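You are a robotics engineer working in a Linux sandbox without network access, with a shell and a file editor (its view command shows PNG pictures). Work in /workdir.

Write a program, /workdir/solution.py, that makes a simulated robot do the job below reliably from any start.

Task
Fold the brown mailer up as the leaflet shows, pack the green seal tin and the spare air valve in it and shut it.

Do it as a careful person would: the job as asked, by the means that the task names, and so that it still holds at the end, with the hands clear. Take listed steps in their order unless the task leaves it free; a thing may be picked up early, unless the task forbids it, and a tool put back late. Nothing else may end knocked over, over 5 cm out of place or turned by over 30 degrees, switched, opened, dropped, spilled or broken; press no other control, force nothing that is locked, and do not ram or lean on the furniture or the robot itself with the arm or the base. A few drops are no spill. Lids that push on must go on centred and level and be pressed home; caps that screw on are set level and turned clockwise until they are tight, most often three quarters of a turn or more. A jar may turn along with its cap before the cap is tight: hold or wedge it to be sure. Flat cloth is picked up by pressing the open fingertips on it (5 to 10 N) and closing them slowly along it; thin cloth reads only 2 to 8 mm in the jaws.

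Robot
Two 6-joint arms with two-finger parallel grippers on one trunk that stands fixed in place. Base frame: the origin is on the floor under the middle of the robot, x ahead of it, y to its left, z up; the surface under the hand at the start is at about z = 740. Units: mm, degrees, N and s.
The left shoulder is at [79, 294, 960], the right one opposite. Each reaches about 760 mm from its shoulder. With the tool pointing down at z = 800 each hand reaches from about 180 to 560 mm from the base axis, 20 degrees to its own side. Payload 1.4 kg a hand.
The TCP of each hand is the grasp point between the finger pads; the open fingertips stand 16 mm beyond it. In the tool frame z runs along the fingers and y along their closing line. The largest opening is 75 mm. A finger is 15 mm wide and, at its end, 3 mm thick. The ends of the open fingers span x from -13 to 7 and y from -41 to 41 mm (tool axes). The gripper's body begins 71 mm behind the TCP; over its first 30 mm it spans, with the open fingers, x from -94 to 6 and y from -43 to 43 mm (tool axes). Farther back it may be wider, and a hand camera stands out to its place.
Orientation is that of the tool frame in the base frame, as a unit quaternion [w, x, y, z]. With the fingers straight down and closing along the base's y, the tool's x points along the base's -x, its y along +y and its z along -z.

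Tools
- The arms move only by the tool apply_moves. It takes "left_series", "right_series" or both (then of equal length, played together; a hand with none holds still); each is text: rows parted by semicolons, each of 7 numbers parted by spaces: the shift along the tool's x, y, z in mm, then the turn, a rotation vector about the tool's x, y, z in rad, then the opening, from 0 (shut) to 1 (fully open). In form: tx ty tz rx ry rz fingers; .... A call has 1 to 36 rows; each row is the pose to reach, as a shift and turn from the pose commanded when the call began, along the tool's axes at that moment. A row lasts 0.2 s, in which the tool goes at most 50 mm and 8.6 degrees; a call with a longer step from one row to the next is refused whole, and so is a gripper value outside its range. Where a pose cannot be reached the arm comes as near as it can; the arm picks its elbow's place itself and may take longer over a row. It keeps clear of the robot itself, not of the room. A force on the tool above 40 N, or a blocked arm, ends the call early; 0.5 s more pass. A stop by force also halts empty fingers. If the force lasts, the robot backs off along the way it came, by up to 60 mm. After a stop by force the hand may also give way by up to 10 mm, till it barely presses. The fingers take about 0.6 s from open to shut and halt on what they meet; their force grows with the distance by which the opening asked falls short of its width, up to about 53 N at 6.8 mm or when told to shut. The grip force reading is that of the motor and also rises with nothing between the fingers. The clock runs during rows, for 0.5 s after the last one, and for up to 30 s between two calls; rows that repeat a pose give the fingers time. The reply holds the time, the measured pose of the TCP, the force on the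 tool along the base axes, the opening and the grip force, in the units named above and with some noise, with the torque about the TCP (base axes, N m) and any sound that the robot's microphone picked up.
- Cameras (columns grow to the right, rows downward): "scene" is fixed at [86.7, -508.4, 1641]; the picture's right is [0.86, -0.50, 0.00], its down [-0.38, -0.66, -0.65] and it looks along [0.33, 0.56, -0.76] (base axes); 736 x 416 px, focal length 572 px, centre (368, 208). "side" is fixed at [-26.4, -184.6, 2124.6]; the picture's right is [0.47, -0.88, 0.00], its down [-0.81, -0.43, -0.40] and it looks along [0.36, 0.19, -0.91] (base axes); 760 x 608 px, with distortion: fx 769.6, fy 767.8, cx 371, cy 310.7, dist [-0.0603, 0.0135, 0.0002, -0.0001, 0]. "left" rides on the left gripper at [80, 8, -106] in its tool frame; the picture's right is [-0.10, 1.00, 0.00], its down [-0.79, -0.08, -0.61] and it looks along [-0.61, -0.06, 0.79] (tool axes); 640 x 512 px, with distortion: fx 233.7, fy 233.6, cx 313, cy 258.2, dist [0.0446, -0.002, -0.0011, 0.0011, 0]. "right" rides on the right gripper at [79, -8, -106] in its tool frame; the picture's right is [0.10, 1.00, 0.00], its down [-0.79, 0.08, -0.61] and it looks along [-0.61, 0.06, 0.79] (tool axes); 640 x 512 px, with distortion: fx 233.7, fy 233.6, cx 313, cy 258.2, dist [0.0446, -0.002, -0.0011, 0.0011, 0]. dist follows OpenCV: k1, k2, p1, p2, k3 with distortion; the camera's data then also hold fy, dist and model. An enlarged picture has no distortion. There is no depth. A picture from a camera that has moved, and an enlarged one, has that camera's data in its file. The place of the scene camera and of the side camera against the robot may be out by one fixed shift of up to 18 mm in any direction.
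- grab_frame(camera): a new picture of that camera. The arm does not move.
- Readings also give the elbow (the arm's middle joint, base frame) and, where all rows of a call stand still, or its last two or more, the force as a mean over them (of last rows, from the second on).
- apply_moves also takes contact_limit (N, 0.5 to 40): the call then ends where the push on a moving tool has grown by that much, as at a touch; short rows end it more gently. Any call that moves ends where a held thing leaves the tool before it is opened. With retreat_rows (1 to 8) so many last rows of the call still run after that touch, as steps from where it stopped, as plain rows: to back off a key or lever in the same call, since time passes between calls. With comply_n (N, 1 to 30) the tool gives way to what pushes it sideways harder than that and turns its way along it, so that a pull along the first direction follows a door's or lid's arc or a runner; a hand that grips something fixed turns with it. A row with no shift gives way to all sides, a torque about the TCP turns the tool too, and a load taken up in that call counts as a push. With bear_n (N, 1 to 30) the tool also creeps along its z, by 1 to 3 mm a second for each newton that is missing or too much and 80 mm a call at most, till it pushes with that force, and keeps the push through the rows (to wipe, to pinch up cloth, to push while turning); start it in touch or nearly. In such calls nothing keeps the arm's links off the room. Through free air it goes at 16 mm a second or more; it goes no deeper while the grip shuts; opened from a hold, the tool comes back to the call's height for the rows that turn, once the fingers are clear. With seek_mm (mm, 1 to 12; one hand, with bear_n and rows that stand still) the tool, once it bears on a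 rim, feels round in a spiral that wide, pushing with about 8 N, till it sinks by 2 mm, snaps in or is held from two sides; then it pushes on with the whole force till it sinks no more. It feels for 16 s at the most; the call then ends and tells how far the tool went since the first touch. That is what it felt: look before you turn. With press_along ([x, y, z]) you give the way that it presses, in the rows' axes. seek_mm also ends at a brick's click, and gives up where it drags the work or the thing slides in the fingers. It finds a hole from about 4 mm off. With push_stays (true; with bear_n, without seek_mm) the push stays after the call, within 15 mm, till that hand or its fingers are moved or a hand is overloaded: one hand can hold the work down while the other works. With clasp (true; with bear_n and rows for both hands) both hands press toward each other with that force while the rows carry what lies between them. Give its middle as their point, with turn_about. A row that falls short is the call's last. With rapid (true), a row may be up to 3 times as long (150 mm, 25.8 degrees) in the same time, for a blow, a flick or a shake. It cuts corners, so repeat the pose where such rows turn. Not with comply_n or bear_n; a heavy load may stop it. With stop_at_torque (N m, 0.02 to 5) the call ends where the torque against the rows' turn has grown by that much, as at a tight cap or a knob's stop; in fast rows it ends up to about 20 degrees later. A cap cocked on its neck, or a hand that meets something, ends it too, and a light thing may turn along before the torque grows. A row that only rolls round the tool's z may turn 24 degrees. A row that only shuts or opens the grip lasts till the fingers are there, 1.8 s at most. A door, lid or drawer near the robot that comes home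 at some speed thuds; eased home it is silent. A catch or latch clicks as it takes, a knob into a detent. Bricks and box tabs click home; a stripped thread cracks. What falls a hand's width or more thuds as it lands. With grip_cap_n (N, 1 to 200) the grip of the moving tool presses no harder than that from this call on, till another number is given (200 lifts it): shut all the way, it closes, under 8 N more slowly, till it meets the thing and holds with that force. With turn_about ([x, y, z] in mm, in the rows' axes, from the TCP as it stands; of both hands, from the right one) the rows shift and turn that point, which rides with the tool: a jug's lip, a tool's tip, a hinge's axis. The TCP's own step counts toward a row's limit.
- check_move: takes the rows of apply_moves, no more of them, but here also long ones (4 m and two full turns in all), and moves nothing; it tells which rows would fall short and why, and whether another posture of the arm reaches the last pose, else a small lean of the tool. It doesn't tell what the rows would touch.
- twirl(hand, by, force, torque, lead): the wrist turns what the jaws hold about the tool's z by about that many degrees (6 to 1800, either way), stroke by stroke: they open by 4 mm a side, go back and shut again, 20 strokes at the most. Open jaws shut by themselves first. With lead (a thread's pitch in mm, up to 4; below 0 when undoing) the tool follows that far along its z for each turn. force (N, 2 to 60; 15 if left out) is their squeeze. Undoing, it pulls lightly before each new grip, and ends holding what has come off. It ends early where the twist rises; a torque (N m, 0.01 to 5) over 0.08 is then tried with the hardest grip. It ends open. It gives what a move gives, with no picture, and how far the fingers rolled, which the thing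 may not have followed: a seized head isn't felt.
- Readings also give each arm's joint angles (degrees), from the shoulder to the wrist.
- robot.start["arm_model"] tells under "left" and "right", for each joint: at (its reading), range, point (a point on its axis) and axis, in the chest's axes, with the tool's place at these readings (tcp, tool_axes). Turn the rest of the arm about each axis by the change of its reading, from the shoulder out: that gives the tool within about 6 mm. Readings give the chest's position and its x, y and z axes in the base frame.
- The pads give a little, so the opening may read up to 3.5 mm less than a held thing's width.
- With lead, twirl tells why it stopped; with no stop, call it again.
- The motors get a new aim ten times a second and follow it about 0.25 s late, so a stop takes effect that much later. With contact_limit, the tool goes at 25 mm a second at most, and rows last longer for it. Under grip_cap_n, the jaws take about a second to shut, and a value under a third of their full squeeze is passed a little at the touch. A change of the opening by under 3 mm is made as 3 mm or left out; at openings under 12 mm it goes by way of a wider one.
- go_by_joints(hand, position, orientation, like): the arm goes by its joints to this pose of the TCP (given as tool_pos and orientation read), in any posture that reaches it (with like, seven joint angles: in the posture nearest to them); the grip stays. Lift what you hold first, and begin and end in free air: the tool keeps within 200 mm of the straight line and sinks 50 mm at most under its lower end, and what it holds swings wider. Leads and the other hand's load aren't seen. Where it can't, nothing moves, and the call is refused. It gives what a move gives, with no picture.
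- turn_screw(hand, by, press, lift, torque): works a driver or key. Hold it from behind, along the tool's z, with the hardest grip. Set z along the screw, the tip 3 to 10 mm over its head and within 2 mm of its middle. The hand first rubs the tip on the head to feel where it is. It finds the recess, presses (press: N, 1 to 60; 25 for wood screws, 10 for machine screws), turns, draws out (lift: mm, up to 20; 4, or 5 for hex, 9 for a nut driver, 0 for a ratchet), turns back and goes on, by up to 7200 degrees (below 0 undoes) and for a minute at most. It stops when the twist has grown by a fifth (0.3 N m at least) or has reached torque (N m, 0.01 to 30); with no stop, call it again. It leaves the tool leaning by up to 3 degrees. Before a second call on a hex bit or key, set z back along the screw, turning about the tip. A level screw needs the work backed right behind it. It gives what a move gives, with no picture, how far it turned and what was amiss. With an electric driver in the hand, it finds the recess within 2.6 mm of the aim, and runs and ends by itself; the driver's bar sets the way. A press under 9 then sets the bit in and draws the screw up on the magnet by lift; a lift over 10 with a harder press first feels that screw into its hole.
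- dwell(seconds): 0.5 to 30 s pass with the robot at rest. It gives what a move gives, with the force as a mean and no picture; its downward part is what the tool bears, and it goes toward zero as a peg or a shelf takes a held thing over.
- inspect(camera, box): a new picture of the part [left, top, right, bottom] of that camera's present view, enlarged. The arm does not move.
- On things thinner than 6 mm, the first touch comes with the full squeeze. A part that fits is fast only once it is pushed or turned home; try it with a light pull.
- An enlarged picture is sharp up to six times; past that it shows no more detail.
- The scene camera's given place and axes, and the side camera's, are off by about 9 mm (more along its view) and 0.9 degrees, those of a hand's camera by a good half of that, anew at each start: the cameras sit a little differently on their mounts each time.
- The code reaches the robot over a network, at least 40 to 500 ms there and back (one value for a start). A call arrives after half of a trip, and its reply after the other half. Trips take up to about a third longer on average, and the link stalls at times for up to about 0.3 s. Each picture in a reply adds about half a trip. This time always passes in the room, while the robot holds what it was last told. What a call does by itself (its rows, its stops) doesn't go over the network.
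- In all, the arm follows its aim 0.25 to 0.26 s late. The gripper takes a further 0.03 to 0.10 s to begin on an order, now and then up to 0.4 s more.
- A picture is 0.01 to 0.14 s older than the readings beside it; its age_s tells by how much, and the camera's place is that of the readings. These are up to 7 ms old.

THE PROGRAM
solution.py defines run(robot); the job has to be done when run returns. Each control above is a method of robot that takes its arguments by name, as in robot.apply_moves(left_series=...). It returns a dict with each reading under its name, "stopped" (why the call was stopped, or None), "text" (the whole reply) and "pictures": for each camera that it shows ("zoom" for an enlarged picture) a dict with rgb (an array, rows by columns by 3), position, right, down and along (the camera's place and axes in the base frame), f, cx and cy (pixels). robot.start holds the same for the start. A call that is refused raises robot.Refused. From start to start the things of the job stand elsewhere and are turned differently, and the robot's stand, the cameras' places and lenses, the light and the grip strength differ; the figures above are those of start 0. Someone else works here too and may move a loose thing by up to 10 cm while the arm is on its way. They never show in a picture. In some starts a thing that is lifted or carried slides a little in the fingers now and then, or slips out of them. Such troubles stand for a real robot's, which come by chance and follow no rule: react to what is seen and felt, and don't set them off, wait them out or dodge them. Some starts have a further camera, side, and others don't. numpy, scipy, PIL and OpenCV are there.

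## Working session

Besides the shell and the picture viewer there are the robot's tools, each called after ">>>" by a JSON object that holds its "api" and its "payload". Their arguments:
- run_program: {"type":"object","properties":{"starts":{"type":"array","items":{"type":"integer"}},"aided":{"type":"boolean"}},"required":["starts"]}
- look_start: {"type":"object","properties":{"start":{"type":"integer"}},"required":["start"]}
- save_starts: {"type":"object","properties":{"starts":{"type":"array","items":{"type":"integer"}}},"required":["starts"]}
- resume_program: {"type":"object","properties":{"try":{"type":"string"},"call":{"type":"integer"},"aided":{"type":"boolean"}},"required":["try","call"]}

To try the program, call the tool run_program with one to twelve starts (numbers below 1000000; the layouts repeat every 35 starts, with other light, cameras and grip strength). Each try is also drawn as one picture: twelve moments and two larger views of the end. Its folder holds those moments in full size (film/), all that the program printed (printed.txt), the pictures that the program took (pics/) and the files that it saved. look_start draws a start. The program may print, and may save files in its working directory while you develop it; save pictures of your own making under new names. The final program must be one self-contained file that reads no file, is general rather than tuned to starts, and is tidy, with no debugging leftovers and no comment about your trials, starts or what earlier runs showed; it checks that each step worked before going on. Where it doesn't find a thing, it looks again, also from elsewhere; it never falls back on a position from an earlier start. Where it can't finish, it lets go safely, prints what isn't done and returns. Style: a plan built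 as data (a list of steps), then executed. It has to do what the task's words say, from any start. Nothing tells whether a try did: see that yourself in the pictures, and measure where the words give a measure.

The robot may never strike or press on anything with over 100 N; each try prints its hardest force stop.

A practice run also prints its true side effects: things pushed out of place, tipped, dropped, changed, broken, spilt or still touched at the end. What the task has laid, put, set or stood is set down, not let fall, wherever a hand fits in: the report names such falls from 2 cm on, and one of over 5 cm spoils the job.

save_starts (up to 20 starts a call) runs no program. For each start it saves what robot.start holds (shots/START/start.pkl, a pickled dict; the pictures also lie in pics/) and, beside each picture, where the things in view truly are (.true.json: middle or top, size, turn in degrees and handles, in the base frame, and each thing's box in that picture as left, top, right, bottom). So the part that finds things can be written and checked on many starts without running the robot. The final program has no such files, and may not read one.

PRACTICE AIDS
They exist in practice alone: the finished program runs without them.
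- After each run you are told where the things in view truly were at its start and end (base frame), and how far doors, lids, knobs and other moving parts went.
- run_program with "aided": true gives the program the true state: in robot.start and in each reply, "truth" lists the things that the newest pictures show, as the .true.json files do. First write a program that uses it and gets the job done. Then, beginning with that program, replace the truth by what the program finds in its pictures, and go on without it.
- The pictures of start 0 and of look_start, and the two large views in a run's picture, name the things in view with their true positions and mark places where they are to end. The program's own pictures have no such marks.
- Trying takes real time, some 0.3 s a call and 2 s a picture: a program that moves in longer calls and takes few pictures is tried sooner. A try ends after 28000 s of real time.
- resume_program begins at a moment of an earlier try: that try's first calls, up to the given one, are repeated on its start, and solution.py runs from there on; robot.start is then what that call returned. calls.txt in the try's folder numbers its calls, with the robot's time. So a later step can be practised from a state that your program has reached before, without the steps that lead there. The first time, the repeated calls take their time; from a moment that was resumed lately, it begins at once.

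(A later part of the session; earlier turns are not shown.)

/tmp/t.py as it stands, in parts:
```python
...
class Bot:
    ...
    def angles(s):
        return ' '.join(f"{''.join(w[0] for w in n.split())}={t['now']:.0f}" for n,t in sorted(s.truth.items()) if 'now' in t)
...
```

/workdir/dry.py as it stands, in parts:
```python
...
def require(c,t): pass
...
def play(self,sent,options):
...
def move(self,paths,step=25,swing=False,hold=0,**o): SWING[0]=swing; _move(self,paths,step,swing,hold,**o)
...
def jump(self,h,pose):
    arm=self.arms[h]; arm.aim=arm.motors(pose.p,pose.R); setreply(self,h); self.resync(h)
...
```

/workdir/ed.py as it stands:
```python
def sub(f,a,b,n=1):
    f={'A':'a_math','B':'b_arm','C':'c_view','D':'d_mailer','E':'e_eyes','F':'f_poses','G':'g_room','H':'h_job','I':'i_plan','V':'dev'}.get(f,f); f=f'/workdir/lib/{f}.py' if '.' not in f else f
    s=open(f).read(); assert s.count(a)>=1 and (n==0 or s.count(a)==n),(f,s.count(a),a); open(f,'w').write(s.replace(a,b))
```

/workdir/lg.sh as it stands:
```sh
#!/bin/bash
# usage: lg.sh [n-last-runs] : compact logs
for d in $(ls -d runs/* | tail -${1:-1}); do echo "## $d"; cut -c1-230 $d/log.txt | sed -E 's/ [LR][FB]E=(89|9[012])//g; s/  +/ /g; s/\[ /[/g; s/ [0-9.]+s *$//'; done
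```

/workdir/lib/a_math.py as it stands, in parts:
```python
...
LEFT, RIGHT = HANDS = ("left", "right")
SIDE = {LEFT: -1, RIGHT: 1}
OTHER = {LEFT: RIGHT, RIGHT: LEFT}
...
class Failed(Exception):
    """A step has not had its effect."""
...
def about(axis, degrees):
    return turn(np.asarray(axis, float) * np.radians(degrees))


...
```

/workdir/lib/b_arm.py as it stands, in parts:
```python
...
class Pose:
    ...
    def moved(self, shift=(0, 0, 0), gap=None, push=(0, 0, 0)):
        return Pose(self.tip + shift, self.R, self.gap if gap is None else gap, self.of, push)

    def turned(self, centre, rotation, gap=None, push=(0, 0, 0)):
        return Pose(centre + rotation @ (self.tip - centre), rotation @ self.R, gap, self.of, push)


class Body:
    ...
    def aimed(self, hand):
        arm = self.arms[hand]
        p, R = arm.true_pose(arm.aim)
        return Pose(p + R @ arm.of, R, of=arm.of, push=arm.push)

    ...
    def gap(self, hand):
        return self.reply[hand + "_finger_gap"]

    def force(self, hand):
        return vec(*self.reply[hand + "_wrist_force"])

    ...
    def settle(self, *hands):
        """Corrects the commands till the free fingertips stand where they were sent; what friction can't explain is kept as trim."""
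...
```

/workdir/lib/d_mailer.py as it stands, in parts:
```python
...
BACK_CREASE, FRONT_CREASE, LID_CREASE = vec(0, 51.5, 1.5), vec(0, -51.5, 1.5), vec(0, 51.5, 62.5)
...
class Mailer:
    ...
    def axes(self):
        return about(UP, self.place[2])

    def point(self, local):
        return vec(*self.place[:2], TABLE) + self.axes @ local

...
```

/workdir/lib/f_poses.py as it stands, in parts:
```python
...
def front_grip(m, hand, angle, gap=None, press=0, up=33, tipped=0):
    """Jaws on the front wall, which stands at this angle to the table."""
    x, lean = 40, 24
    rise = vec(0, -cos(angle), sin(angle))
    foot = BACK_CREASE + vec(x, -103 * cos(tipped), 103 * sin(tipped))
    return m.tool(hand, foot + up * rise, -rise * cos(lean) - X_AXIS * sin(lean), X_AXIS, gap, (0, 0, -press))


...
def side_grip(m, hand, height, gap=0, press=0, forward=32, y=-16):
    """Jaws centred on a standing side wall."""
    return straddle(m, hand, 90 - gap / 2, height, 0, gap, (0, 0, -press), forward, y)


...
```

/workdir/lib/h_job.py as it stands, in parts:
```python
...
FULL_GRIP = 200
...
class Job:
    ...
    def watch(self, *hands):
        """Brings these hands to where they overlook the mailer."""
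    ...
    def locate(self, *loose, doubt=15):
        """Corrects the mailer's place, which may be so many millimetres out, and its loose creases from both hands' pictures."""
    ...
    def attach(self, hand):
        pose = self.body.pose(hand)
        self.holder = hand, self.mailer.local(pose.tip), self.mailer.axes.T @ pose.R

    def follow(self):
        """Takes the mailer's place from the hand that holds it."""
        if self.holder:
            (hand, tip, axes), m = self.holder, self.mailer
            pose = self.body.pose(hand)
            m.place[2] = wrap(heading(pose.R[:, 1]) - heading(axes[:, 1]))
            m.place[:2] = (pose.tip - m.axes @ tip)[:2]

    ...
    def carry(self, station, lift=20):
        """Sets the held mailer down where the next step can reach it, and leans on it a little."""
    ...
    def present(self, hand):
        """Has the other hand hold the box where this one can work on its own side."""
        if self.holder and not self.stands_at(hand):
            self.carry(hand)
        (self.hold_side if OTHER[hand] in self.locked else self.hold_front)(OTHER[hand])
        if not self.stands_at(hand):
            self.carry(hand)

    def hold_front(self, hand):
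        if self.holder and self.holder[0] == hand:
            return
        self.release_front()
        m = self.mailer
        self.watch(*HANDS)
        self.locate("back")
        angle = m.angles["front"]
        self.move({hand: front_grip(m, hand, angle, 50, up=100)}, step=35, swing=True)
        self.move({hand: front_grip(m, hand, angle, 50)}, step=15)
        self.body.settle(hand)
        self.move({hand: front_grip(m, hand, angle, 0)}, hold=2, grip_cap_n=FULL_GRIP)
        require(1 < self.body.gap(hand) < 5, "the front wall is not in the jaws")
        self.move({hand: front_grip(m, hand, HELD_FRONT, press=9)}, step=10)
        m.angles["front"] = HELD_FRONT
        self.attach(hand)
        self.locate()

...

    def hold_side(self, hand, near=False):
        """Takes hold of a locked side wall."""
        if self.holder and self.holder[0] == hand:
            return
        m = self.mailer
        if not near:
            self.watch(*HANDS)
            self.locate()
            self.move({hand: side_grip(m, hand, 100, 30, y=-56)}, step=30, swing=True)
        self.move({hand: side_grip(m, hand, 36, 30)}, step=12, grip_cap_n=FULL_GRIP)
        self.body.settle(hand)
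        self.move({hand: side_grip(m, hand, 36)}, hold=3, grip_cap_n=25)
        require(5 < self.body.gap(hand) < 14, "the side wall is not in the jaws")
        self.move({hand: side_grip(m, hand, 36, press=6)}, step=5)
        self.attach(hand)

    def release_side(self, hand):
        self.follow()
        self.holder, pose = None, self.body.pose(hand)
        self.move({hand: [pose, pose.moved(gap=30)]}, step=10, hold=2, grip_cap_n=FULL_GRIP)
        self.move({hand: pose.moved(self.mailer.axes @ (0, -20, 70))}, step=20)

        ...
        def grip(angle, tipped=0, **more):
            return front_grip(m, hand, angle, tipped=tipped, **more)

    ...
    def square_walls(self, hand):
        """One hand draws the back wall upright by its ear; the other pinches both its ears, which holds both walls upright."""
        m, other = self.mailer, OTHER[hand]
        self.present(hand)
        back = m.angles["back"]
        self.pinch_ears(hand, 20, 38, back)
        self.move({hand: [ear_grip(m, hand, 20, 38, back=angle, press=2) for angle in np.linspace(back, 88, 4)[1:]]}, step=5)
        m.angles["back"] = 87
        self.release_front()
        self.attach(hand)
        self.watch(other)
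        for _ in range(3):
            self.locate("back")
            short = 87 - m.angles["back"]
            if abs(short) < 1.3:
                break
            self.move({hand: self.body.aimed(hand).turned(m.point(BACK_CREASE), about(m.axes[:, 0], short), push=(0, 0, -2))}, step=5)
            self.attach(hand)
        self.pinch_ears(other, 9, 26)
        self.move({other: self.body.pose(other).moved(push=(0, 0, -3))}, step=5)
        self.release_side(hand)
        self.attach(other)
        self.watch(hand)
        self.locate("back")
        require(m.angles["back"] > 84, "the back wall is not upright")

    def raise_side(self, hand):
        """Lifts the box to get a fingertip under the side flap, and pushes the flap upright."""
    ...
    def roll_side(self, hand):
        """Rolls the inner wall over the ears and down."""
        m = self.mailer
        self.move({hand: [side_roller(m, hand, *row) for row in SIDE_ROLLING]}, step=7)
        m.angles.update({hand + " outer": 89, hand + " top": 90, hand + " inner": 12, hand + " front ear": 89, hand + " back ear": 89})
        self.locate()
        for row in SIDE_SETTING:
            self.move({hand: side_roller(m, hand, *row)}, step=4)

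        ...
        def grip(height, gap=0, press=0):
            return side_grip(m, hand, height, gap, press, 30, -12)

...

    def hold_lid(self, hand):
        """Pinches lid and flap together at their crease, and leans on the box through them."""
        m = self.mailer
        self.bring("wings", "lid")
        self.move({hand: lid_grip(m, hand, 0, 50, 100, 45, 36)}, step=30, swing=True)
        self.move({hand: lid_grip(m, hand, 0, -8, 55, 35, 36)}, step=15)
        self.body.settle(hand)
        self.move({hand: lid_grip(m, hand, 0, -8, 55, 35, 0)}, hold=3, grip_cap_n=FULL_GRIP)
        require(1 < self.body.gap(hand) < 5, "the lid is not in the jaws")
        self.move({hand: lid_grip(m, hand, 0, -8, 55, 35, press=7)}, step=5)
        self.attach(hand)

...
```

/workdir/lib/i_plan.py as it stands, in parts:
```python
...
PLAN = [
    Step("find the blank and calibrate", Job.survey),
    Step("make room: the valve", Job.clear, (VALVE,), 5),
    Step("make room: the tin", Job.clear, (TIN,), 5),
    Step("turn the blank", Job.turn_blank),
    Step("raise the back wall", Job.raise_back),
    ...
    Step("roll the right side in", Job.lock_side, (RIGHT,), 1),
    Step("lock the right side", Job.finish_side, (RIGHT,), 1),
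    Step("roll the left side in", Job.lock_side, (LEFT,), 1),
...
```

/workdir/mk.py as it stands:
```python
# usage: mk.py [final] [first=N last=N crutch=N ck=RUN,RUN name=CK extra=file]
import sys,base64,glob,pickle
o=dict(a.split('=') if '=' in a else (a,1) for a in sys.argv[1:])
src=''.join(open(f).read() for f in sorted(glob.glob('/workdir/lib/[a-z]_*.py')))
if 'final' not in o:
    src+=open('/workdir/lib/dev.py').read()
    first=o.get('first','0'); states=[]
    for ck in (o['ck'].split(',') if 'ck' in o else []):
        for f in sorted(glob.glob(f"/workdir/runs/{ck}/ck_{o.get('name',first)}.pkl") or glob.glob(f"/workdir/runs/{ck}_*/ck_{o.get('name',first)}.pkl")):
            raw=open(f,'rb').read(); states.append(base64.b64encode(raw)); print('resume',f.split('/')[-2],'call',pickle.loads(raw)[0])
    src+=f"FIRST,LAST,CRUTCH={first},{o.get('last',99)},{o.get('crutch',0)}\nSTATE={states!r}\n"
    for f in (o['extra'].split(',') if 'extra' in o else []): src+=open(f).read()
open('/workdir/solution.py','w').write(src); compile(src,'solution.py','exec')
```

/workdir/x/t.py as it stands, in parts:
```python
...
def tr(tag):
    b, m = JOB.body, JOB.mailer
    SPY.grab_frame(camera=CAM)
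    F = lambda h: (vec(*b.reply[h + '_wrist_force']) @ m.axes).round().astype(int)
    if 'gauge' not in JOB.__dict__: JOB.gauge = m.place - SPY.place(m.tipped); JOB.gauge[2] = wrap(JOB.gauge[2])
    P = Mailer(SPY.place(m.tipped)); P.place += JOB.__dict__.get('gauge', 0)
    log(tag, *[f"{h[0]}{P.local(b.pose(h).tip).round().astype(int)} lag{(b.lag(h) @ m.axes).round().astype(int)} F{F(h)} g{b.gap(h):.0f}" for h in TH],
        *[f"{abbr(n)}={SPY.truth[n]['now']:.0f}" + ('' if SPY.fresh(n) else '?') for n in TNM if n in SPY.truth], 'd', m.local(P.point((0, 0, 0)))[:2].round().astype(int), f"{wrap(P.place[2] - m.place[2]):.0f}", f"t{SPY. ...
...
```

>>> {"api": "resume_program", "payload": {"try": "142_start25", "call": 283, "aided": true}}

```text
start 25: the program ran to its end; ended at 554 s after 21 calls; force stops 0; side effects: parcel right side is still touched; parcel right inner is still touched; picture: runs/145_start25/film.png
truly, at the start (base frame, mm): brown mailer middle [519.0, 11.0, 741.0], turned 59.0 degrees; green seal tin middle [512.0, 458.0, 748.0], turned 0.0 degrees; brown mailer inside top [515.0, 13.0, 743.0], turned 59.0 degrees; spare air valve middle [598.0, -277.0, 749.0], turned -143.0 degrees; brown mailer tuck flap middle [314.0, 135.0, 741.0], turned to -0.0 degrees (shut 90.0, open 0.0); brown mailer lid middle [380.0, 95.0, 741.0], turned to -0.0 degrees (shut 90.0, open 0.0); brown mailer right lid wing middle [434.0, 184.0, 741.0], turned to 0.0 degrees (shut 90.0, open 0.0); brown mailer left lid wing middle [326.0, 6.0, 741.0], turned to 0.0 degrees (shut 90.0, open 0.0); brown mailer back wall middle [448.0, 53.0, 741.0], turned to -0.0 degrees (shut 90.0, open 0.0); brown mailer right back ear middle [508.0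, 149.0, 741.0], turned to 0.0 degrees (shut 90.0, open 0.0); brown mailer left back ear middle [391.0, -44.0, 741.0], turned to 0.0 degrees (shut 90.0, open 0.0); brown mailer right outer wall middle [583.0, 117.0, 741.0], turned to -0.0 degrees (shut 90.0, open 0.0); brown mailer left inner wall middle [420.0, -153.0, 741.0], turned to -0.0 degrees (shut 90.0, open 0.0); brown mailer left outer wall middle [454.0, -95.0, 741.0], turned to -0.0 degrees (shut 90.0, open 0.0); brown mailer right wall top middle [600.0, 146.0, 741.0], turned to -0.0 degrees (shut 90.0, open 0.0); brown mailer left wall top middle [437.0, -124.0, 741.0], turned to -0.0 degrees (shut 90.0, open 0.0)
truly, at the end (base frame, mm): brown mailer middle [436.0, 2.0, 741.0], turned -89.0 degrees; green seal tin middle [512.0, 458.0, 748.0], turned 0.0 degrees; brown mailer inside top [440.0, 2.0, 743.0], turned -89.0 degrees; spare air valve middle [428.0, -409.0, 749.0], turned 176.0 degrees; brown mailer right front ear middle [407.0, -88.0, 771.0], turned to 89.5 degrees (shut 90.0, open 0.0); brown mailer right wall top middle [437.0, -88.0, 803.0], turned to 82.7 degrees (shut 90.0, open 0.0); brown mailer right inner wall middle [437.0, -85.0, 774.0], turned to 97.7 degrees (shut 90.0, open 0.0); brown mailer right outer wall middle [437.0, -91.0, 772.0], turned to 89.9 degrees (shut 90.0, open 0.0); brown mailer right back ear middle [466.0, -88.0, 771.0], turned to 89.5 degrees (shut 90.0, open 0.0); brown mailer front wall middle [384.0, 2.0, 772.0], turned to 88.2 degrees (shut 90.0, open 0.0); brown mailer right lid wing middle [491.0, -102.0, 852.0], turned to 0.1 degrees (shut 90.0, open 0.0); brown mailer back wall middle [488.0, 3.0, 772.0], turned to 89.1 degrees (shut 90.0,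 open 0.0); brown mailer lid middle [490.0, 3.0, 852.0], turned to -0.9 degrees (shut 90.0, open 0.0); brown mailer left front ear middle [406.0, 91.0, 771.0], turned to 92.5 degrees (shut 90.0, open 0.0); brown mailer left lid wing middle [489.0, 107.0, 852.0], turned to 1.3 degrees (shut 90.0, open 0.0); brown mailer tuck flap middle [492.0, 3.0, 929.0], turned to 0.1 degrees (shut 90.0, open 0.0)
truly, parts that move: brown mailer tuck flap turns from 90 (shut) to 0 (open) degrees: -0 at the start, -0 to 0.1 on the way, 0.1 at the end; brown mailer lid turns from 90 (shut) to 0 (open) degrees: -0 at the start, -0.9 to -0 on the way, -0.9 at the end; brown mailer right lid wing turns from 90 (shut) to 0 (open) degrees: 0 at the start, 0 to 0.1 on the way, 0.1 at the end; brown mailer left lid wing turns from 90 (shut) to 0 (open) degrees: 0 at the start, 0 to 1.3 on the way, 1.3 at the end; brown mailer back wall turns from 90 (shut) to 0 (open) degrees: -0 at the start, -0 to 89.1 on the way, 89.1 at the end; brown mailer right back ear turns from 90 (shut) to 0 (open) degrees: 0 at the start, 0 to 90 on the way, 89.5 at the end; brown mailer left back ear turns from 90 (shut) to 0 (open) degrees: 0 at the start, 0 to 92.3 on the way, 92.2 at the end; brown mailer right outer wall turns from 90 (shut) to 0 (open) degrees: -0 at the start, -0 to 90.4 on the way, 89.9 at the end
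DONE 553s
```

```bash
cd /workdir && ./lg.sh | head -48
```

```text
## runs/145_start25
 283 527 == 10 lock the right side
 285 528 1686 l[-89 5 23] lag[1 -2 -2] F[-4 -3 9] g2 r[84 -14 33] lag[-4 0 2] F[4 -5 6] g20 front=86 back=89 RO=90 RT=98 RI=62 d [2 0] 1 
 287 531 1687 l[-88 5 23] lag[1 -1 -2] F[-4 -4 8] g2 r[85 -14 37] lag[-3 1 2] F[0 1 -1] g17 front=86 back=89 RO=90 RT=85 RI=80 d [2 1] 1 
 289 533 1686 l[-89 5 23] lag[1 -1 -2] F[-2 -3 8] g2 r[85 -14 32] lag[-2 1 1] F[0 -1 4] g20 front=86 back=89 RO=89 RT=91 RI=72 d [3 1] 1 
 291 535 1687 l[-88 5 23] lag[1 -1 -2] F[-2 -3 9] g2 r[88 -14 37] lag[0 2 2] F[-5 7 -6] g8 front=86 back=89 RO=90 RT=69 RI=111 d [2 1] 1 
 292 538 HEAR click_side:1690 heard: click
 293 538 1690 l[-88 6 23] lag[1 -1 -2] F[-1 0 8] g2 r[90 -14 27] lag[2 1 -1] F[5 -8 21] g9 front=86 back=89 RO=90 RT=81 RI=99 d [2 0] 1 
 295 540 1692 l[-88 6 23] lag[1 -1 -2] F[-2 -1 9] g2 r[90 -14 25] lag[0 0 -2] F[0 0 -2] g30 front=86 back=89 RO=90 RT=82 RI=98 d [2 0] 1 
 304 553 loc finish_side:1712 [436 2 -89] err [0 1 0] front=88 mis 0.02 
 304 553 PRINT DONE
```

```bash
cd /workdir && cat > /tmp/e.py <<'EOF'
from ed import sub
sub('B','''                require("held thing" in stopped, stopped)
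                self.play(idle, {})
''','''                self.play(idle, {})
                require("held thing" in stopped, stopped)
''')
sub('H','''        for _ in range(7):
            self.move({hand: grip(31, 20)}, step=5, hold=1, grip_cap_n=FULL_GRIP)
            self.move({hand: grip(35)}, step=2, hold=3)
            for squeeze, height in ((16, 28), (10, 24), (7, 20), (4, 17)):
                if body.clicks == clicks and 6 < body.gap(hand) < 12:
                    self.move({hand: grip(height, press=7)}, step=1.5, hold=3, grip_cap_n=squeeze)
''','''        for _ in range(7):
            self.move({hand: grip(31, 20)}, step=5, hold=1, grip_cap_n=FULL_GRIP)
            self.move({hand: grip(35)}, step=2, hold=3)
            height = 32
            for squeeze in (16, 10, 7, 4):
                if body.clicks == clicks and 6 < body.gap(hand) < 12:
                    height -= np.clip((28 - body.force(hand)[2]) / 4, 0, 4)
                    self.move({hand: grip(height, press=7)}, step=1.5, hold=3, grip_cap_n=squeeze)
                    if body.clicks == clicks and not self.locked:
                        self.ease_ears(OTHER[hand])
''')
sub('H','''    def click_side(self, hand):''','''    def ease_ears(self, hand):
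        """Lets the pinched ears slide for a moment, so that the walls can come upright under the other hand's push."""
        pose = self.body.aimed(hand)
        self.move({hand: pose}, hold=4, grip_cap_n=3)
        self.move({hand: pose}, hold=2, grip_cap_n=FULL_GRIP)

    def click_side(self, hand):''')
EOF
python3 -c "exec(open('/tmp/e.py').read())"; cat > x/e.py <<'EOF'
T=('click_side','ease_ears'); TH=HANDS; TNM=('front','back','right outer','right top','right inner','right front ear'); CAM='scene'; SPLIT=False
_ls=Job.lock_side
def lock_side(self,hand):
    m=self.mailer
    self.move({RIGHT: front_grip(m, RIGHT, 86, 50, up=100)}, step=35, swing=True)
    self.move({RIGHT: front_grip(m, RIGHT, 86, 50)}, step=15)
    self.move({RIGHT: front_grip(m, RIGHT, 86, 0)}, hold=2)
    self.move({LEFT: self.body.aimed(LEFT)}, hold=3, grip_cap_n=3)
    self.move({RIGHT: front_grip(m, RIGHT, 77, 0, 4)}, step=3, hold=2); tr('pulled')
    self.move({LEFT: self.body.aimed(LEFT)}, hold=3, grip_cap_n=200)
    self.move({RIGHT: self.body.pose(RIGHT).moved(gap=40)}, hold=2); self.move({RIGHT: front_grip(m, RIGHT, 80, 50, up=100)}); tr('spoilt')
    self.watch(RIGHT); self.locate()
    _ls(self,hand)
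PLAN[9].action=lock_side
EOF
python3 mk.py first=9 last=11 ck=142_start25 extra=x/t.py,x/e.py
```

```text
resume 142_start25 call 270
```

>>> {"api": "resume_program", "payload": {"try": "142_start25", "call": 270, "aided": true}}

```text
start 25: the program ran to its end; ended at 526 s after 17 calls; force stops 0; side effects: none; picture: runs/146_start25/film.png
truly, at the start (base frame, mm): brown mailer middle [519.0, 11.0, 741.0], turned 59.0 degrees; green seal tin middle [512.0, 458.0, 748.0], turned 0.0 degrees; brown mailer inside top [515.0, 13.0, 743.0], turned 59.0 degrees; spare air valve middle [598.0, -277.0, 749.0], turned -143.0 degrees; brown mailer tuck flap middle [314.0, 135.0, 741.0], turned to -0.0 degrees (shut 90.0, open 0.0); brown mailer lid middle [380.0, 95.0, 741.0], turned to -0.0 degrees (shut 90.0, open 0.0); brown mailer right lid wing middle [434.0, 184.0, 741.0], turned to 0.0 degrees (shut 90.0, open 0.0); brown mailer left lid wing middle [326.0, 6.0, 741.0], turned to 0.0 degrees (shut 90.0, open 0.0); brown mailer back wall middle [448.0, 53.0, 741.0], turned to -0.0 degrees (shut 90.0, open 0.0); brown mailer right back ear middle [508.0, 149.0, 741.0], turned to 0.0 degrees (shut 90.0, open 0.0); brown mailer left back ear middle [391.0, -44.0, 741.0], turned to 0.0 degrees (shut 90.0, open 0.0); brown mailer right outer wall middle [583.0, 117.0, 741.0], turned to -0.0 degrees (shut 90.0, open 0.0); brown mailer left inner wall middle [420.0, -153.0, 741.0], turned to -0.0 degrees (shut 90.0, open 0.0); brown mailer left outer wall middle [454.0, -95.0, 741.0], turned to -0.0 degrees (shut 90.0, open 0.0); brown mailer right wall top middle [600.0, 146.0, 741.0], turned to -0.0 degrees (shut 90.0, open 0.0);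 brown mailer left wall top middle [437.0, -124.0, 741.0], turned to -0.0 degrees (shut 90.0, open 0.0)
truly, at the end (base frame, mm): brown mailer middle [436.0, -1.0, 741.0], turned -89.0 degrees; green seal tin middle [512.0, 458.0, 748.0], turned 0.0 degrees; brown mailer inside top [440.0, 0.0, 743.0], turned -89.0 degrees; spare air valve middle [428.0, -409.0, 749.0], turned 176.0 degrees; brown mailer left front ear middle [399.0, 89.0, 775.0], turned to 90.3 degrees (shut 90.0, open 0.0); brown mailer left back ear middle [472.0, 90.0, 775.0], turned to 90.3 degrees (shut 90.0, open 0.0); brown mailer left outer wall middle [434.0, 123.0, 742.0], turned to 0.5 degrees (shut 90.0, open 0.0); brown mailer front wall middle [379.0, -2.0, 771.0], turned to 77.9 degrees (shut 90.0, open 0.0); brown mailer left wall top middle [434.0, 157.0, 742.0], turned to 0.0 degrees (shut 90.0, open 0.0); brown mailer left lid wing middle [513.0, 105.0, 849.0], turned to 1.3 degrees (shut 90.0, open 0.0); brown mailer left inner wall middle [433.0, 190.0, 742.0], turned to -0.0 degrees (shut 90.0, open 0.0); brown mailer back wall middle [495.0, 0.0, 771.0], turned to 75.8 degrees (shut 90.0, open 0.0); brown mailer lid middle [516.0, 1.0, 849.0], turned to -0.9 degrees (shut 90.0, open 0.0); brown mailer right front ear middle [402.0, -88.0, 775.0], turned to 96.8 degrees (shut 90.0, open 0.0); brown mailer right lid wing middle [518.0, -103.0, 849.0], turned to 0.1 degrees (shut 90.0, open 0.0); brown mailer tuck flap middle [536.0, 1.0, 923.0], turned to 0.1 degrees (shut 90.0, open 0.0)
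truly, parts that move: brown mailer tuck flap turns from 90 (shut) to 0 (open) degrees: -0 at the start, -0 to 0.1 on the way, 0.1 at the end; brown mailer lid turns from 90 (shut) to 0 (open) degrees: -0 at the start, -0.9 to -0 on the way, -0.9 at the end; brown mailer right lid wing turns from 90 (shut) to 0 (open) degrees: 0 at the start, 0 to 0.1 on the way, 0.1 at the end; brown mailer left lid wing turns from 90 (shut) to 0 (open) degrees: 0 at the start, 0 to 1.3 on the way, 1.3 at the end; brown mailer back wall turns from 90 (shut) to 0 (open) degrees: -0 at the start, -0 to 91 on the way, 75.8 at the end; brown mailer right back ear turns from 90 (shut) to 0 (open) degrees: 0 at the start, 0 to 88.3 on the way, 88.3 at the end; brown mailer left back ear turns from 90 (shut) to 0 (open) degrees: 0 at the start, 0 to 90.9 on the way, 90.3 at the end; brown mailer right outer wall turns from 90 (shut) to 0 (open) degrees: -0 at the start, -0 to 0.2 on the way, 0.2 at the end
roll the right side in: it found no way there; nothing moved
NOT DONE 9 roll the right side in
```

```bash
cd /workdir && ./lg.sh | head -48
```

```text
## runs/146_start25
 270 501 == 9 roll the right side in
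 271 504 SHORT lock_side:2040 right hand out of reach, approached as far as the arm can: row 7 (row 7: the arm would meet the other arm; short by 11.0 mm and 2.0 degrees)
 276 510 pulled l[-92 6 23] lag[1 -1 -3] F[-2 -2 6] g3 r[45 -58 39] lag[6 -1 5] F[-1 4 7] g2 front=78 back=90 RO=0 RT=-0 RFE=97 d [3 -1] -2 
 279 515 SHORT lock_side:2046 right hand out of reach, approached as far as the arm can: row 3 (row 3: the arm would meet the other arm; short by 6.0 mm and 0.0 degrees)
 280 515 spoilt l[-91 6 23] lag[1 -1 -3] F[1 0 6] g2 r[43 -61 103] lag[4 5 3] F[-1 1 -5] g50 front=78 back=91 RO=0 RT=-0 RFE=97 d [3 -1] -2 
 281 515 PRINT roll the right side in: it found no way there; nothing moved
 287 525 PRINT NOT DONE 9 roll the right side in
```

```bash
cd /workdir && cat > /tmp/e.py <<'EOF'
from ed import sub
sub('B','''            if swing and self.arms[hand].adrift and not self.arms[hand].push.any():
                self.jump(hand, self.pose(hand))
''','''            if swing and self.arms[hand].adrift and not self.arms[hand].push.any():
                with suppress(self.robot.Refused):
                    self.jump(hand, self.pose(hand))
''')
sub('A','from dataclasses','from contextlib import suppress\nfrom dataclasses')
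EOF
python3 -c "exec(open('/tmp/e.py').read())"; sed -i 's/front_grip(m, RIGHT, 80, 50, up=100)/front_grip(m, RIGHT, 80, 40, up=75).moved(m.axes@(35,-10,0))/; s/front_grip(m, RIGHT, 86, 50, up=100)/front_grip(m, RIGHT, 86, 40, up=75).moved(m.axes@(35,-10,0))/; s/86, 50)/86, 40)/; s/RIGHT, 77, 0, 4/RIGHT, 80, 0, 4/' x/e.py; python3 mk.py first=9 last=11 ck=142_start25 extra=x/t.py,x/e.py
```

```text
resume 142_start25 call 270
```

>>> {"api": "resume_program", "payload": {"try": "142_start25", "call": 270, "aided": true}}

```text
start 25: the program ran to its end; ended at 775 s after 230 calls; force stops 0; side effects: none; picture: runs/147_start25/film.png
truly, at the start (base frame, mm): brown mailer middle [519.0, 11.0, 741.0], turned 59.0 degrees; green seal tin middle [512.0, 458.0, 748.0], turned 0.0 degrees; brown mailer inside top [515.0, 13.0, 743.0], turned 59.0 degrees; spare air valve middle [598.0, -277.0, 749.0], turned -143.0 degrees; brown mailer tuck flap middle [314.0, 135.0, 741.0], turned to -0.0 degrees (shut 90.0, open 0.0); brown mailer lid middle [380.0, 95.0, 741.0], turned to -0.0 degrees (shut 90.0, open 0.0); brown mailer right lid wing middle [434.0, 184.0, 741.0], turned to 0.0 degrees (shut 90.0, open 0.0); brown mailer left lid wing middle [326.0, 6.0, 741.0], turned to 0.0 degrees (shut 90.0, open 0.0); brown mailer back wall middle [448.0, 53.0, 741.0], turned to -0.0 degrees (shut 90.0, open 0.0); brown mailer right back ear middle [508.0, 149.0, 741.0], turned to 0.0 degrees (shut 90.0, open 0.0); brown mailer left back ear middle [391.0, -44.0, 741.0], turned to 0.0 degrees (shut 90.0, open 0.0); brown mailer right outer wall middle [583.0, 117.0, 741.0], turned to -0.0 degrees (shut 90.0, open 0.0); brown mailer left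 inner wall middle [420.0, -153.0, 741.0], turned to -0.0 degrees (shut 90.0, open 0.0); brown mailer left outer wall middle [454.0, -95.0, 741.0], turned to -0.0 degrees (shut 90.0, open 0.0); brown mailer right wall top middle [600.0, 146.0, 741.0], turned to -0.0 degrees (shut 90.0, open 0.0); brown mailer left wall top middle [437.0, -124.0, 741.0], turned to -0.0 degrees (shut 90.0, open 0.0)
truly, at the end (base frame, mm): brown mailer middle [434.0, 1.0, 741.0], turned -90.0 degrees; green seal tin middle [512.0, 458.0, 748.0], turned 0.0 degrees; brown mailer inside top [438.0, 1.0, 743.0], turned -90.0 degrees; brown mailer right wall top middle [434.0, -89.0, 803.0], turned to 74.7 degrees (shut 90.0, open 0.0); brown mailer left front ear middle [401.0, 91.0, 773.0], turned to 90.7 degrees (shut 90.0, open 0.0); brown mailer right front ear middle [401.0, -89.0, 773.0], turned to 89.5 degrees (shut 90.0, open 0.0); brown mailer right inner wall middle [434.0, -85.0, 775.0], turned to 104.4 degrees (shut 90.0, open 0.0); brown mailer right outer wall middle [434.0, -92.0, 772.0], turned to 89.7 degrees (shut 90.0, open 0.0); brown mailer left back ear middle [463.0, 90.0, 770.0], turned to 92.5 degrees (shut 90.0, open 0.0); brown mailer right lid wing middle [485.0, -103.0, 853.0], turned to 0.1 degrees (shut 90.0, open 0.0); brown mailer left lid wing middle [485.0, 106.0, 852.0], turned to 1.2 degrees (shut 90.0, open 0.0); brown mailer right back ear middle [463.0, -89.0, 770.0], turned to 89.5 degrees (shut 90.0, open 0.0); brown mailer front wall middle [378.0, 2.0, 771.0], turned to 82.0 degrees (shut 90.0, open 0.0); brown mailer left outer wall middle [434.0, 125.0, 742.0], turned to 0.6 degrees (shut 90.0, open 0.0); brown mailer left wall top middle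 [435.0, 159.0, 742.0], turned to -0.0 degrees (shut 90.0, open 0.0); brown mailer lid middle [485.0, 1.0, 852.0], turned to -0.8 degrees (shut 90.0, open 0.0)
truly, parts that move: brown mailer tuck flap turns from 90 (shut) to 0 (open) degrees: -0 at the start, -0 to 0.1 on the way, 0.1 at the end; brown mailer lid turns from 90 (shut) to 0 (open) degrees: -0 at the start, -0.9 to -0 on the way, -0.8 at the end; brown mailer right lid wing turns from 90 (shut) to 0 (open) degrees: 0 at the start, 0 to 0.1 on the way, 0.1 at the end; brown mailer left lid wing turns from 90 (shut) to 0 (open) degrees: 0 at the start, 0 to 1.3 on the way, 1.2 at the end; brown mailer back wall turns from 90 (shut) to 0 (open) degrees: -0 at the start, -0 to 91.3 on the way, 90.6 at the end; brown mailer right back ear turns from 90 (shut) to 0 (open) degrees: 0 at the start, 0 to 90 on the way, 89.5 at the end; brown mailer left back ear turns from 90 (shut) to 0 (open) degrees: 0 at the start, 0 to 92.7 on the way, 92.5 at the end; brown mailer right outer wall turns from 90 (shut) to 0 (open) degrees: -0 at the start, -0 to 90.4 on the way, 89.7 at the end
lock the right side: the side wall's tab has not clicked
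NOT DONE 10 lock the right side
```

```bash
cd /workdir && ./lg.sh | head -48
```

```text
## runs/147_start25
 270 501 == 9 roll the right side in
 276 510 pulled l[-92 7 23] lag[0 0 -2] F[-3 -4 6] g3 r[37 -56 36] lag[-1 3 2] F[-3 4 8] g2 front=80 back=90 RO=0 RT=-0 RFE=97 d [2 2] 0 
 280 515 spoilt l[-91 5 23] lag[0 -1 -2] F[-1 -1 8] g2 r[71 -75 76] lag[-3 0 1] F[-3 3 -2] g40 front=80 back=90 RO=0 RT=-0 RFE=97 d [2 2] -1 
 283 518 loc lock_side:2049 [439 0 -88] err [-1 2 1] front=80 RBE=88 mis 0.03 
 294 537 loc roll_side:1676 [435 3 -90] err [-2 2 0] front=80 RFE=97 RT=78 mis 0.06 
 297 544 STOP roll_side:1678 stopped in row 3 (right hand): the held thing left the tool; the commanded pose is now the measured one
 298 544 == 10 lock the right side
 300 546 1694 l[-88 6 22] lag[0 -1 -3] F[-5 -5 8] g2 r[85 -13 32] lag[-3 0 1] F[4 -5 4] g18 front=80 back=90 RO=90 RT=74 RI=92 d [2 2] -0 
 302 548 1695 l[-88 6 22] lag[0 -1 -3] F[-5 -3 7] g2 r[88 -11 35] lag[0 2 0] F[-1 3 -7] g8 front=80 back=90 RO=90 RT=67 RI=113 d [2 2] -0 
 304 551 1700 l[-89 6 22] lag[1 0 -3] F[-3 -1 6] g2 r[89 -12 28] lag[2 1 0] F[3 -6 24] g9 front=80 back=90 RO=90 RT=67 RI=113 d [3 2] -0 
 306 554 1683 l[-89 6 22] lag[1 0 -3] F[2 2 6] g3 r[89 -12 28] lag[2 1 0] F[3 -5 22] g9 front=80 back=91 RO=90 RT=68 RI=112 d [3 2] -0 
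 308 555 1684 l[-90 6 22] lag[0 0 -3] F[-4 -4 5] g2 r[89 -12 28] lag[2 1 0] F[2 -5 22] g9 front=80 back=91 RO=90 RT=68 RI=112 d [3 2] -0 
 310 558 1700 l[-90 6 22] lag[0 0 -3] F[-4 -5 6] g2 r[88 -11 24] lag[1 2 -3] F[1 -2 15] g9 front=80 back=91 RO=90 RT=68 RI=112 d [3 2] -0 
 312 560 1683 l[-88 5 22] lag[1 -1 -3] F[-1 0 6] g3 r[88 -12 24] lag[1 2 -3] F[1 -2 14] g9 front=81 back=91 RO=90 RT=68 RI=112 d [3 3] -0 
 314 562 1684 l[-89 5 22] lag[1 -1 -3] F[-1 0 7] g2 r[88 -12 24] lag[1 2 -3] F[2 -2 13] g9 front=81 back=91 RO=90 RT=69 RI=111 d [3 3] -0 
 316 564 1700 l[-89 5 22] lag[1 -1 -3] F[-3 -1 8] g2 r[89 -11 19] lag[2 3 -4] F[0 -1 9] g10 front=81 back=91 RO=90 RT=69 RI=111 d [3 3] -0 
 318 567 1683 l[-89 5 22] lag[1 -1 -3] F[0 0 6] g3 r[89 -11 19] lag[2 3 -4] F[-1 0 7] g9 front=81 back=91 RO=90 RT=69 RI=111 d [3 3] -0 
 320 568 1684 l[-89 5 22] lag[1 -1 -3] F[-1 0 6] g2 r[89 -11 19] lag[2 3 -4] F[0 0 7] g9 front=81 back=91 RO=90 RT=69 RI=111 d [3 3] -0 
 322 571 1700 l[-89 5 22] lag[1 -1 -3] F[-1 -1 8] g2 r[88 -12 14] lag[1 2 -5] F[2 -2 9] g10 front=81 back=91 RO=90 RT=69 RI=111 d [3 3] -0 
 324 573 1683 l[-88 5 22] lag[1 -1 -3] F[-1 0 7] g3 r[88 -12 13] lag[1 2 -5] F[1 -1 8] g9 front=81 back=91 RO=90 RT=69 RI=111 d [3 3] -0 
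 326 575 1684 l[-88 4 22] lag[1 -1 -3] F[-1 -1 6] g2 r[88 -12 13] lag[1 2 -5] F[2 -2 7] g9 front=81 back=91 RO=90 RT=69 RI=111 d [3 3] -0 
 328 577 1694 l[-88 5 22] lag[1 -1 -3] F[-1 0 7] g2 r[85 -12 30] lag[-2 2 -1] F[-4 3 -5] g20 front=81 back=91 RO=89 RT=64 RI=102 d [3 2] -0 
 330 580 1695 l[-89 5 22] lag[2 -1 -3] F[-2 -2 7] g2 r[87 -13 34] lag[2 1 -1] F[0 3 -9] g8 front=81 back=91 RO=90 RT=67 RI=113 d [5 3] -0 
 332 582 1700 l[-88 6 22] lag[2 -1 -3] F[-1 -1 5] g2 r[89 -14 26] lag[3 -1 -2] F[4 -6 23] g9 front=81 back=91 RO=90 RT=69 RI=111 d [4 2] -0 
 334 585 1683 l[-89 6 22] lag[2 0 -3] F[1 1 4] g3 r[89 -14 26] lag[3 -1 -2] F[3 -7 22] g9 front=81 back=91 RO=90 RT=70 RI=110 d [4 2] -0 
 336 586 1684 l[-89 6 22] lag[2 0 -3] F[3 2 5] g2 r[89 -14 26] lag[3 -1 -2] F[4 -6 22] g9 front=81 back=91 RO=90 RT=71 RI=109 d [4 2] -0 
 338 589 1700 l[-89 6 22] lag[1 0 -3] F[1 2 6] g2 r[89 -13 23] lag[3 1 -4] F[3 -6 15] g9 front=81 back=91 RO=90 RT=71 RI=109 d [4 2] -0 
 340 591 1683 l[-90 7 22] lag[1 0 -3] F[0 -1 3] g3 r[89 -13 23] lag[3 1 -4] F[3 -5 15] g9 front=81 back=91 RO=90 RT=71 RI=109 d [4 2] -0 
 342 593 1684 l[-89 6 22] lag[2 -1 -3] F[0 2 6] g2 r[89 -12 23] lag[3 1 -4] F[3 -4 15] g9 front=81 back=91 RO=90 RT=71 RI=109 d [4 2] -0 
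 344 595 1700 l[-89 6 22] lag[2 -1 -3] F[1 1 6] g2 r[89 -13 19] lag[3 1 -4] F[0 0 10] g10 front=81 back=91 RO=90 RT=71 RI=109 d [4 2] -0 
 346 598 1683 l[-90 7 22] lag[0 0 -3] F[0 0 3] g3 r[89 -13 19] lag[3 1 -5] F[1 0 9] g9 front=81 back=91 RO=90 RT=71 RI=109 d [4 2] -0 
 348 599 1684 l[-89 6 22] lag[2 -1 -3] F[1 0 5] g2 r[89 -13 19] lag[3 1 -5] F[1 -1 9] g9 front=81 back=91 RO=90 RT=71 RI=109 d [4 2] -0 
 350 602 1700 l[-89 6 22] lag[1 -1 -3] F[1 0 5] g2 r[89 -13 15] lag[3 1 -4] F[1 -2 9] g9 front=81 back=91 RO=90 RT=71 RI=109 d [4 2] -0 
 352 604 1683 l[-89 6 22] lag[2 -1 -3] F[-3 -4 6] g3 r[89 -13 15] lag[3 1 -4] F[0 0 8] g9 front=81 back=91 RO=90 RT=71 RI=109 d [4 2] -0 
 354 606 1684 l[-89 6 22] lag[2 -1 -3] F[-1 -1 4] g2 r[89 -13 15] lag[3 1 -5] F[0 0 8] g9 front=81 back=91 RO=90 RT=71 RI=109 d [4 2] -0 
 356 608 1694 l[-90 5 22] lag[4 0 -3] F[-2 -2 5] g2 r[83 -7 33] lag[0 4 2] F[-1 1 -4] g20 front=81 back=91 RO=90 RT=70 RI=109 d [7 1] -1 
 358 610 1695 l[-90 4 22] lag[3 0 -3] F[-2 -3 7] g2 r[86 -8 35] lag[3 4 0] F[-1 4 -9] g8 front=81 back=91 RO=90 RT=69 RI=112 d [7 2] -1 
 360 613 1700 l[-90 5 22] lag[2 -1 -3] F[-2 -1 6] g2 r[88 -10 27] lag[3 1 -1] F[4 -3 19] g9 front=81 back=91 RO=90 RT=70 RI=110 d [6 1] -1 
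 362 616 1683 l[-90 5 22] lag[2 0 -3] F[1 2 5] g3 r[88 -10 27] lag[3 1 -1] F[2 -4 19] g9 front=81 back=91 RO=90 RT=70 RI=110 d [6 1] -1 
 364 618 1684 l[-90 5 22] lag[3 -1 -3] F[0 1 6] g2 r[88 -10 27] lag[3 1 -1] F[3 -4 19] g9 front=81 back=91 RO=90 RT=70 RI=110 d [6 1] -1 
 366 620 1700 l[-90 5 22] lag[3 -1 -3] F[-1 0 6] g2 r[88 -9 24] lag[4 2 -2] F[2 -3 15] g9 front=81 back=91 RO=90 RT=70 RI=110 d [6 1] -1 
 368 622 1683 l[-91 5 22] lag[2 0 -3] F[2 1 4] g3 r[88 -9 23] lag[4 2 -2] F[2 -3 14] g9 front=81 back=91 RO=90 RT=71 RI=109 d [6 1] -1 
 370 624 1684 l[-90 5 22] lag[3 -1 -3] F[1 2 3] g2 r[88 -9 23] lag[4 2 -2] F[2 -3 13] g9 front=81 back=91 RO=90 RT=71 RI=109 d [6 1] -1 
 372 626 1700 l[-89 5 22] lag[3 -1 -3] F[2 0 4] g2 r[88 -8 18] lag[3 2 -4] F[1 0 10] g10 front=81 back=91 RO=90 RT=71 RI=109 d [5 1] -1 
 374 628 1683 l[-89 5 22] lag[3 -1 -3] F[0 1 6] g3 r[88 -8 18] lag[3 2 -4] F[2 0 9] g9 front=81 back=91 RO=90 RT=71 RI=109 d [5 1] -1 
 376 630 1684 l[-89 5 22] lag[2 -1 -3] F[-2 -2 7] g2 r[88 -8 18] lag[3 2 -4] F[1 0 9] g9 front=81 back=91 RO=90 RT=71 RI=109 d [5 1] -1 
 378 633 1700 l[-89 5 22] lag[2 -1 -3] F[-2 -3 6] g2 r[88 -8 15] lag[3 2 -3] F[1 0 9] g10 front=81 back=91 RO=90 RT=71 RI=109 d [5 1] -1 
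```

```bash
cd /workdir && cat > /tmp/e.py <<'EOF'
from ed import sub
s=open('/workdir/lib/h_job.py').read()
old=s[s.index('    def ease_ears'):s.index('    def hold_lid')]
new='''    def straighten_walls(self, hand):
        """Draws the front wall upright while the other hand, with a slack pinch on its ears, does so for the back wall."""
        m, body, other = self.mailer, self.body, OTHER[hand]
        clear_of_front = front_grip(m, hand, 85, 40, up=75).moved(m.axes @ (35 * SIDE[hand], -10, 0))
        self.watch(hand)
        self.locate("back")
        self.move({hand: clear_of_front}, step=35, swing=True)
        self.move({hand: front_grip(m, hand, 85, 40)}, step=15)
        body.settle(hand)
        self.move({hand: front_grip(m, hand, 85, 0)}, hold=2, grip_cap_n=FULL_GRIP)
        require(1 < body.gap(hand) < 5, "the front wall is not in the jaws")
        self.move({other: body.aimed(other)}, hold=3, grip_cap_n=4)
        upright = about(m.axes[:, 0], max(0, 89 - m.angles["back"]))
        self.move({hand: front_grip(m, hand, 91, press=6),
                   other: body.aimed(other).turned(m.point(BACK_CREASE), upright, push=(0, 0, -3))}, step=2, hold=3)
        self.move({other: body.aimed(other)}, hold=3, grip_cap_n=FULL_GRIP)
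        self.move({hand: [body.pose(hand), body.pose(hand).moved(gap=40)]}, hold=2)
        self.move({hand: clear_of_front}, step=15)
        m.angles["front"] = 88
        self.watch(hand)
        self.locate("back")

    def stroke_side(self, hand):
        """Squeezes the inner wall against the outer one and strokes it down in a slackening grip; tells whether its tab clicked."""
        m, body, clicks = self.mailer, self.body, self.body.clicks

        def grip(height, gap=0, press=0):
            return side_grip(m, hand, height, gap, press, 30, -12)

        for _ in range(5):
            self.move({hand: grip(31, 20)}, step=5, hold=1, grip_cap_n=FULL_GRIP)
            self.move({hand: grip(35)}, step=2, hold=3)
            if body.gap(hand) < 12:
                break
        require(6 < body.gap(hand) < 12, "the inner wall does not come up to the outer one")
        height = 32
        for squeeze in (16, 10, 7, 4):
            if body.clicks == clicks:
                height -= np.clip((28 - body.force(hand)[2]) / 4, 0, 4)
                self.move({hand: grip(height, press=7)}, step=1.5, hold=3, grip_cap_n=squeeze)
        self.move({hand: body.pose(hand).moved(gap=30)}, hold=3, grip_cap_n=FULL_GRIP)
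        return body.clicks > clicks

    def leave_side(self, hand):
        self.move({hand: self.body.aimed(hand).moved(self.mailer.axes @ (0, -42, 75))}, step=20)

    def lock_side(self, hand):
        """Clicks the rolled side in. Its tab finds the slot only while the front and back walls stand upright."""
        m, other = self.mailer, OTHER[hand]
        m.angles.update({hand + " outer": 90, hand + " top": 85, hand + " inner": 95})
        for attempt in range(6):
            if self.stroke_side(hand):
                break
            if attempt % 2 == 0 and not self.locked:
                self.leave_side(hand)
                self.straighten_walls(hand)
                self.move({hand: side_grip(m, hand, 100, 30, y=-56)}, step=30, swing=True)
                self.move({hand: side_grip(m, hand, 36, 30)}, step=12)
        else:
            raise Failed("the side wall's tab has not clicked")
        m.angles.update(front=89, back=90)
        self.locked.append(hand)
        if other in self.locked:
            self.leave_side(hand)
            self.carry("wings")
            self.release_side(other)
        else:
            self.grip_side(hand)
            self.release_side(other)
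            self.attach(hand)
            self.watch(other)
            self.locate()

'''
sub('H',old,new)
old=s[s.index('    def hold_side'):s.index('    def release_side')]
new='''    def hold_side(self, hand):
        """Takes hold of a locked side wall."""
        if not self.holds(hand):
            self.watch(*HANDS)
            self.locate()
            self.move({hand: side_grip(self.mailer, hand, 100, 30, y=-56)}, step=30, swing=True)
            self.grip_side(hand)
            self.attach(hand)

    def grip_side(self, hand):
        m = self.mailer
        self.move({hand: side_grip(m, hand, 36, 30)}, step=12, grip_cap_n=FULL_GRIP)
        self.body.settle(hand)
        self.move({hand: side_grip(m, hand, 36)}, hold=3, grip_cap_n=25)
        require(5 < self.body.gap(hand) < 14, "the side wall is not in the jaws")
        self.move({hand: side_grip(m, hand, 36, press=6)}, step=5)

'''
sub('H',old,new)
sub('H','''        if self.holder and self.holder[0] == hand:
            return
''','''        if self.holds(hand):
            return
''')
sub('H','''    def follow(self):''','''    def holds(self, hand):
        return self.holder is not None and self.holder[0] == hand

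    def follow(self):''')
sub('H','''        m, other = self.mailer, OTHER[hand]
        held = self.body.aimed(other)
''','''        m, other = self.mailer, OTHER[hand]
        self.present(hand)
        held = self.body.aimed(other)
''')
sub('H','''        """Rolls the inner wall over the ears and down."""
        m = self.mailer
''','''        """Raises the side flap, and rolls its inner wall over the ears and down."""
        m = self.mailer
        self.raise_side(hand)
''')
sub('I','Job.lock_side','Job.roll_side',0)
sub('I','Job.finish_side','Job.lock_side',0)
EOF
python3 -c "exec(open('/tmp/e.py').read())"; sed -i "s/^T=.*/T=('stroke_side','straighten_walls'); TH=HANDS; TNM=('front','back','right top','right inner'); CAM='scene'; SPLIT=False/; s/Job.lock_side/Job.roll_side/" x/e.py;  python3 mk.py first=9 last=11 ck=142_start25 extra=x/t.py,x/e.py
```

```text
resume 142_start25 call 270
```

>>> {"api": "resume_program", "payload": {"try": "142_start25", "call": 270, "aided": true}}

```text
start 25: the program ran to its end; ended at 604 s after 76 calls; force stops 1, the hardest at 48 N; side effects: none; picture: runs/148_start25/film.png
truly, at the start (base frame, mm): brown mailer middle [519.0, 11.0, 741.0], turned 59.0 degrees; green seal tin middle [512.0, 458.0, 748.0], turned 0.0 degrees; brown mailer inside top [515.0, 13.0, 743.0], turned 59.0 degrees; spare air valve middle [598.0, -277.0, 749.0], turned -143.0 degrees; brown mailer tuck flap middle [314.0, 135.0, 741.0], turned to -0.0 degrees (shut 90.0, open 0.0); brown mailer lid middle [380.0, 95.0, 741.0], turned to -0.0 degrees (shut 90.0, open 0.0); brown mailer right lid wing middle [434.0, 184.0, 741.0], turned to 0.0 degrees (shut 90.0, open 0.0); brown mailer left lid wing middle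 [326.0, 6.0, 741.0], turned to 0.0 degrees (shut 90.0, open 0.0); brown mailer back wall middle [448.0, 53.0, 741.0], turned to -0.0 degrees (shut 90.0, open 0.0); brown mailer right back ear middle [508.0, 149.0, 741.0], turned to 0.0 degrees (shut 90.0, open 0.0); brown mailer left back ear middle [391.0, -44.0, 741.0], turned to 0.0 degrees (shut 90.0, open 0.0); brown mailer right outer wall middle [583.0, 117.0, 741.0], turned to -0.0 degrees (shut 90.0, open 0.0); brown mailer left inner wall middle [420.0, -153.0, 741.0], turned to -0.0 degrees (shut 90.0, open 0.0); brown mailer left outer wall middle [454.0, -95.0, 741.0], turned to -0.0 degrees (shut 90.0, open 0.0); brown mailer right wall top middle [600.0, 146.0, 741.0], turned to -0.0 degrees (shut 90.0, open 0.0); brown mailer left wall top middle [437.0, -124.0, 741.0], turned to -0.0 degrees (shut 90.0, open 0.0)
truly, at the end (base frame, mm): brown mailer middle [436.0, -4.0, 741.0], turned -87.0 degrees; green seal tin middle [512.0, 458.0, 748.0], turned 0.0 degrees; brown mailer inside top [440.0, -4.0, 743.0], turned -87.0 degrees; spare air valve middle [428.0, -409.0, 749.0], turned 176.0 degrees; brown mailer left front ear middle [400.0, 85.0, 772.0], turned to 87.9 degrees (shut 90.0, open 0.0); brown mailer left back ear middle [468.0, 88.0, 775.0], turned to 88.5 degrees (shut 90.0, open 0.0); brown mailer left outer wall middle [429.0, 120.0, 742.0], turned to 0.5 degrees (shut 90.0, open 0.0); brown mailer right inner wall middle [443.0, -118.0, 802.0], turned to 67.7 degrees (shut 90.0, open 0.0); brown mailer front wall middle [383.0, -7.0, 772.0], turned to 86.4 degrees (shut 90.0, open 0.0); brown mailer right front ear middle [410.0, -93.0, 772.0], turned to 96.7 degrees (shut 90.0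, open 0.0); brown mailer left wall top middle [427.0, 154.0, 742.0], turned to 0.0 degrees (shut 90.0, open 0.0); brown mailer left lid wing middle [509.0, 105.0, 849.0], turned to 1.3 degrees (shut 90.0, open 0.0); brown mailer right wall top middle [444.0, -144.0, 785.0], turned to 43.1 degrees (shut 90.0, open 0.0); brown mailer right outer wall middle [443.0, -120.0, 762.0], turned to 40.7 degrees (shut 90.0, open 0.0); brown mailer left inner wall middle [426.0, 186.0, 742.0], turned to -0.0 degrees (shut 90.0, open 0.0); brown mailer right back ear middle [478.0, -93.0, 775.0], turned to 87.3 degrees (shut 90.0, open 0.0)
truly, parts that move: brown mailer tuck flap turns from 90 (shut) to 0 (open) degrees: -0 at the start, -0 to 0.1 on the way, 0.1 at the end; brown mailer lid turns from 90 (shut) to 0 (open) degrees: -0 at the start, -0.9 to -0 on the way, -0.8 at the end; brown mailer right lid wing turns from 90 (shut) to 0 (open) degrees: 0 at the start, 0 to 0.1 on the way, -0 at the end; brown mailer left lid wing turns from 90 (shut) to 0 (open) degrees: 0 at the start, 0 to 1.3 on the way, 1.3 at the end; brown mailer back wall turns from 90 (shut) to 0 (open) degrees: -0 at the start, -0 to 91.9 on the way, 75.9 at the end; brown mailer right back ear turns from 90 (shut) to 0 (open) degrees: 0 at the start, 0 to 90 on the way, 87.3 at the end; brown mailer left back ear turns from 90 (shut) to 0 (open) degrees: 0 at the start, 0 to 92.6 on the way, 88.5 at the end; brown mailer right outer wall turns from 90 (shut) to 0 (open) degrees: -0 at the start, -0 to 90.4 on the way, 40.7 at the end
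lock the right side: stopped in row 7 (right hand): the force on the tool passed its limit at 48 N (the readings are from after the stop); the commanded pose is now the measured one
NOT DONE 10 lock the right side
```

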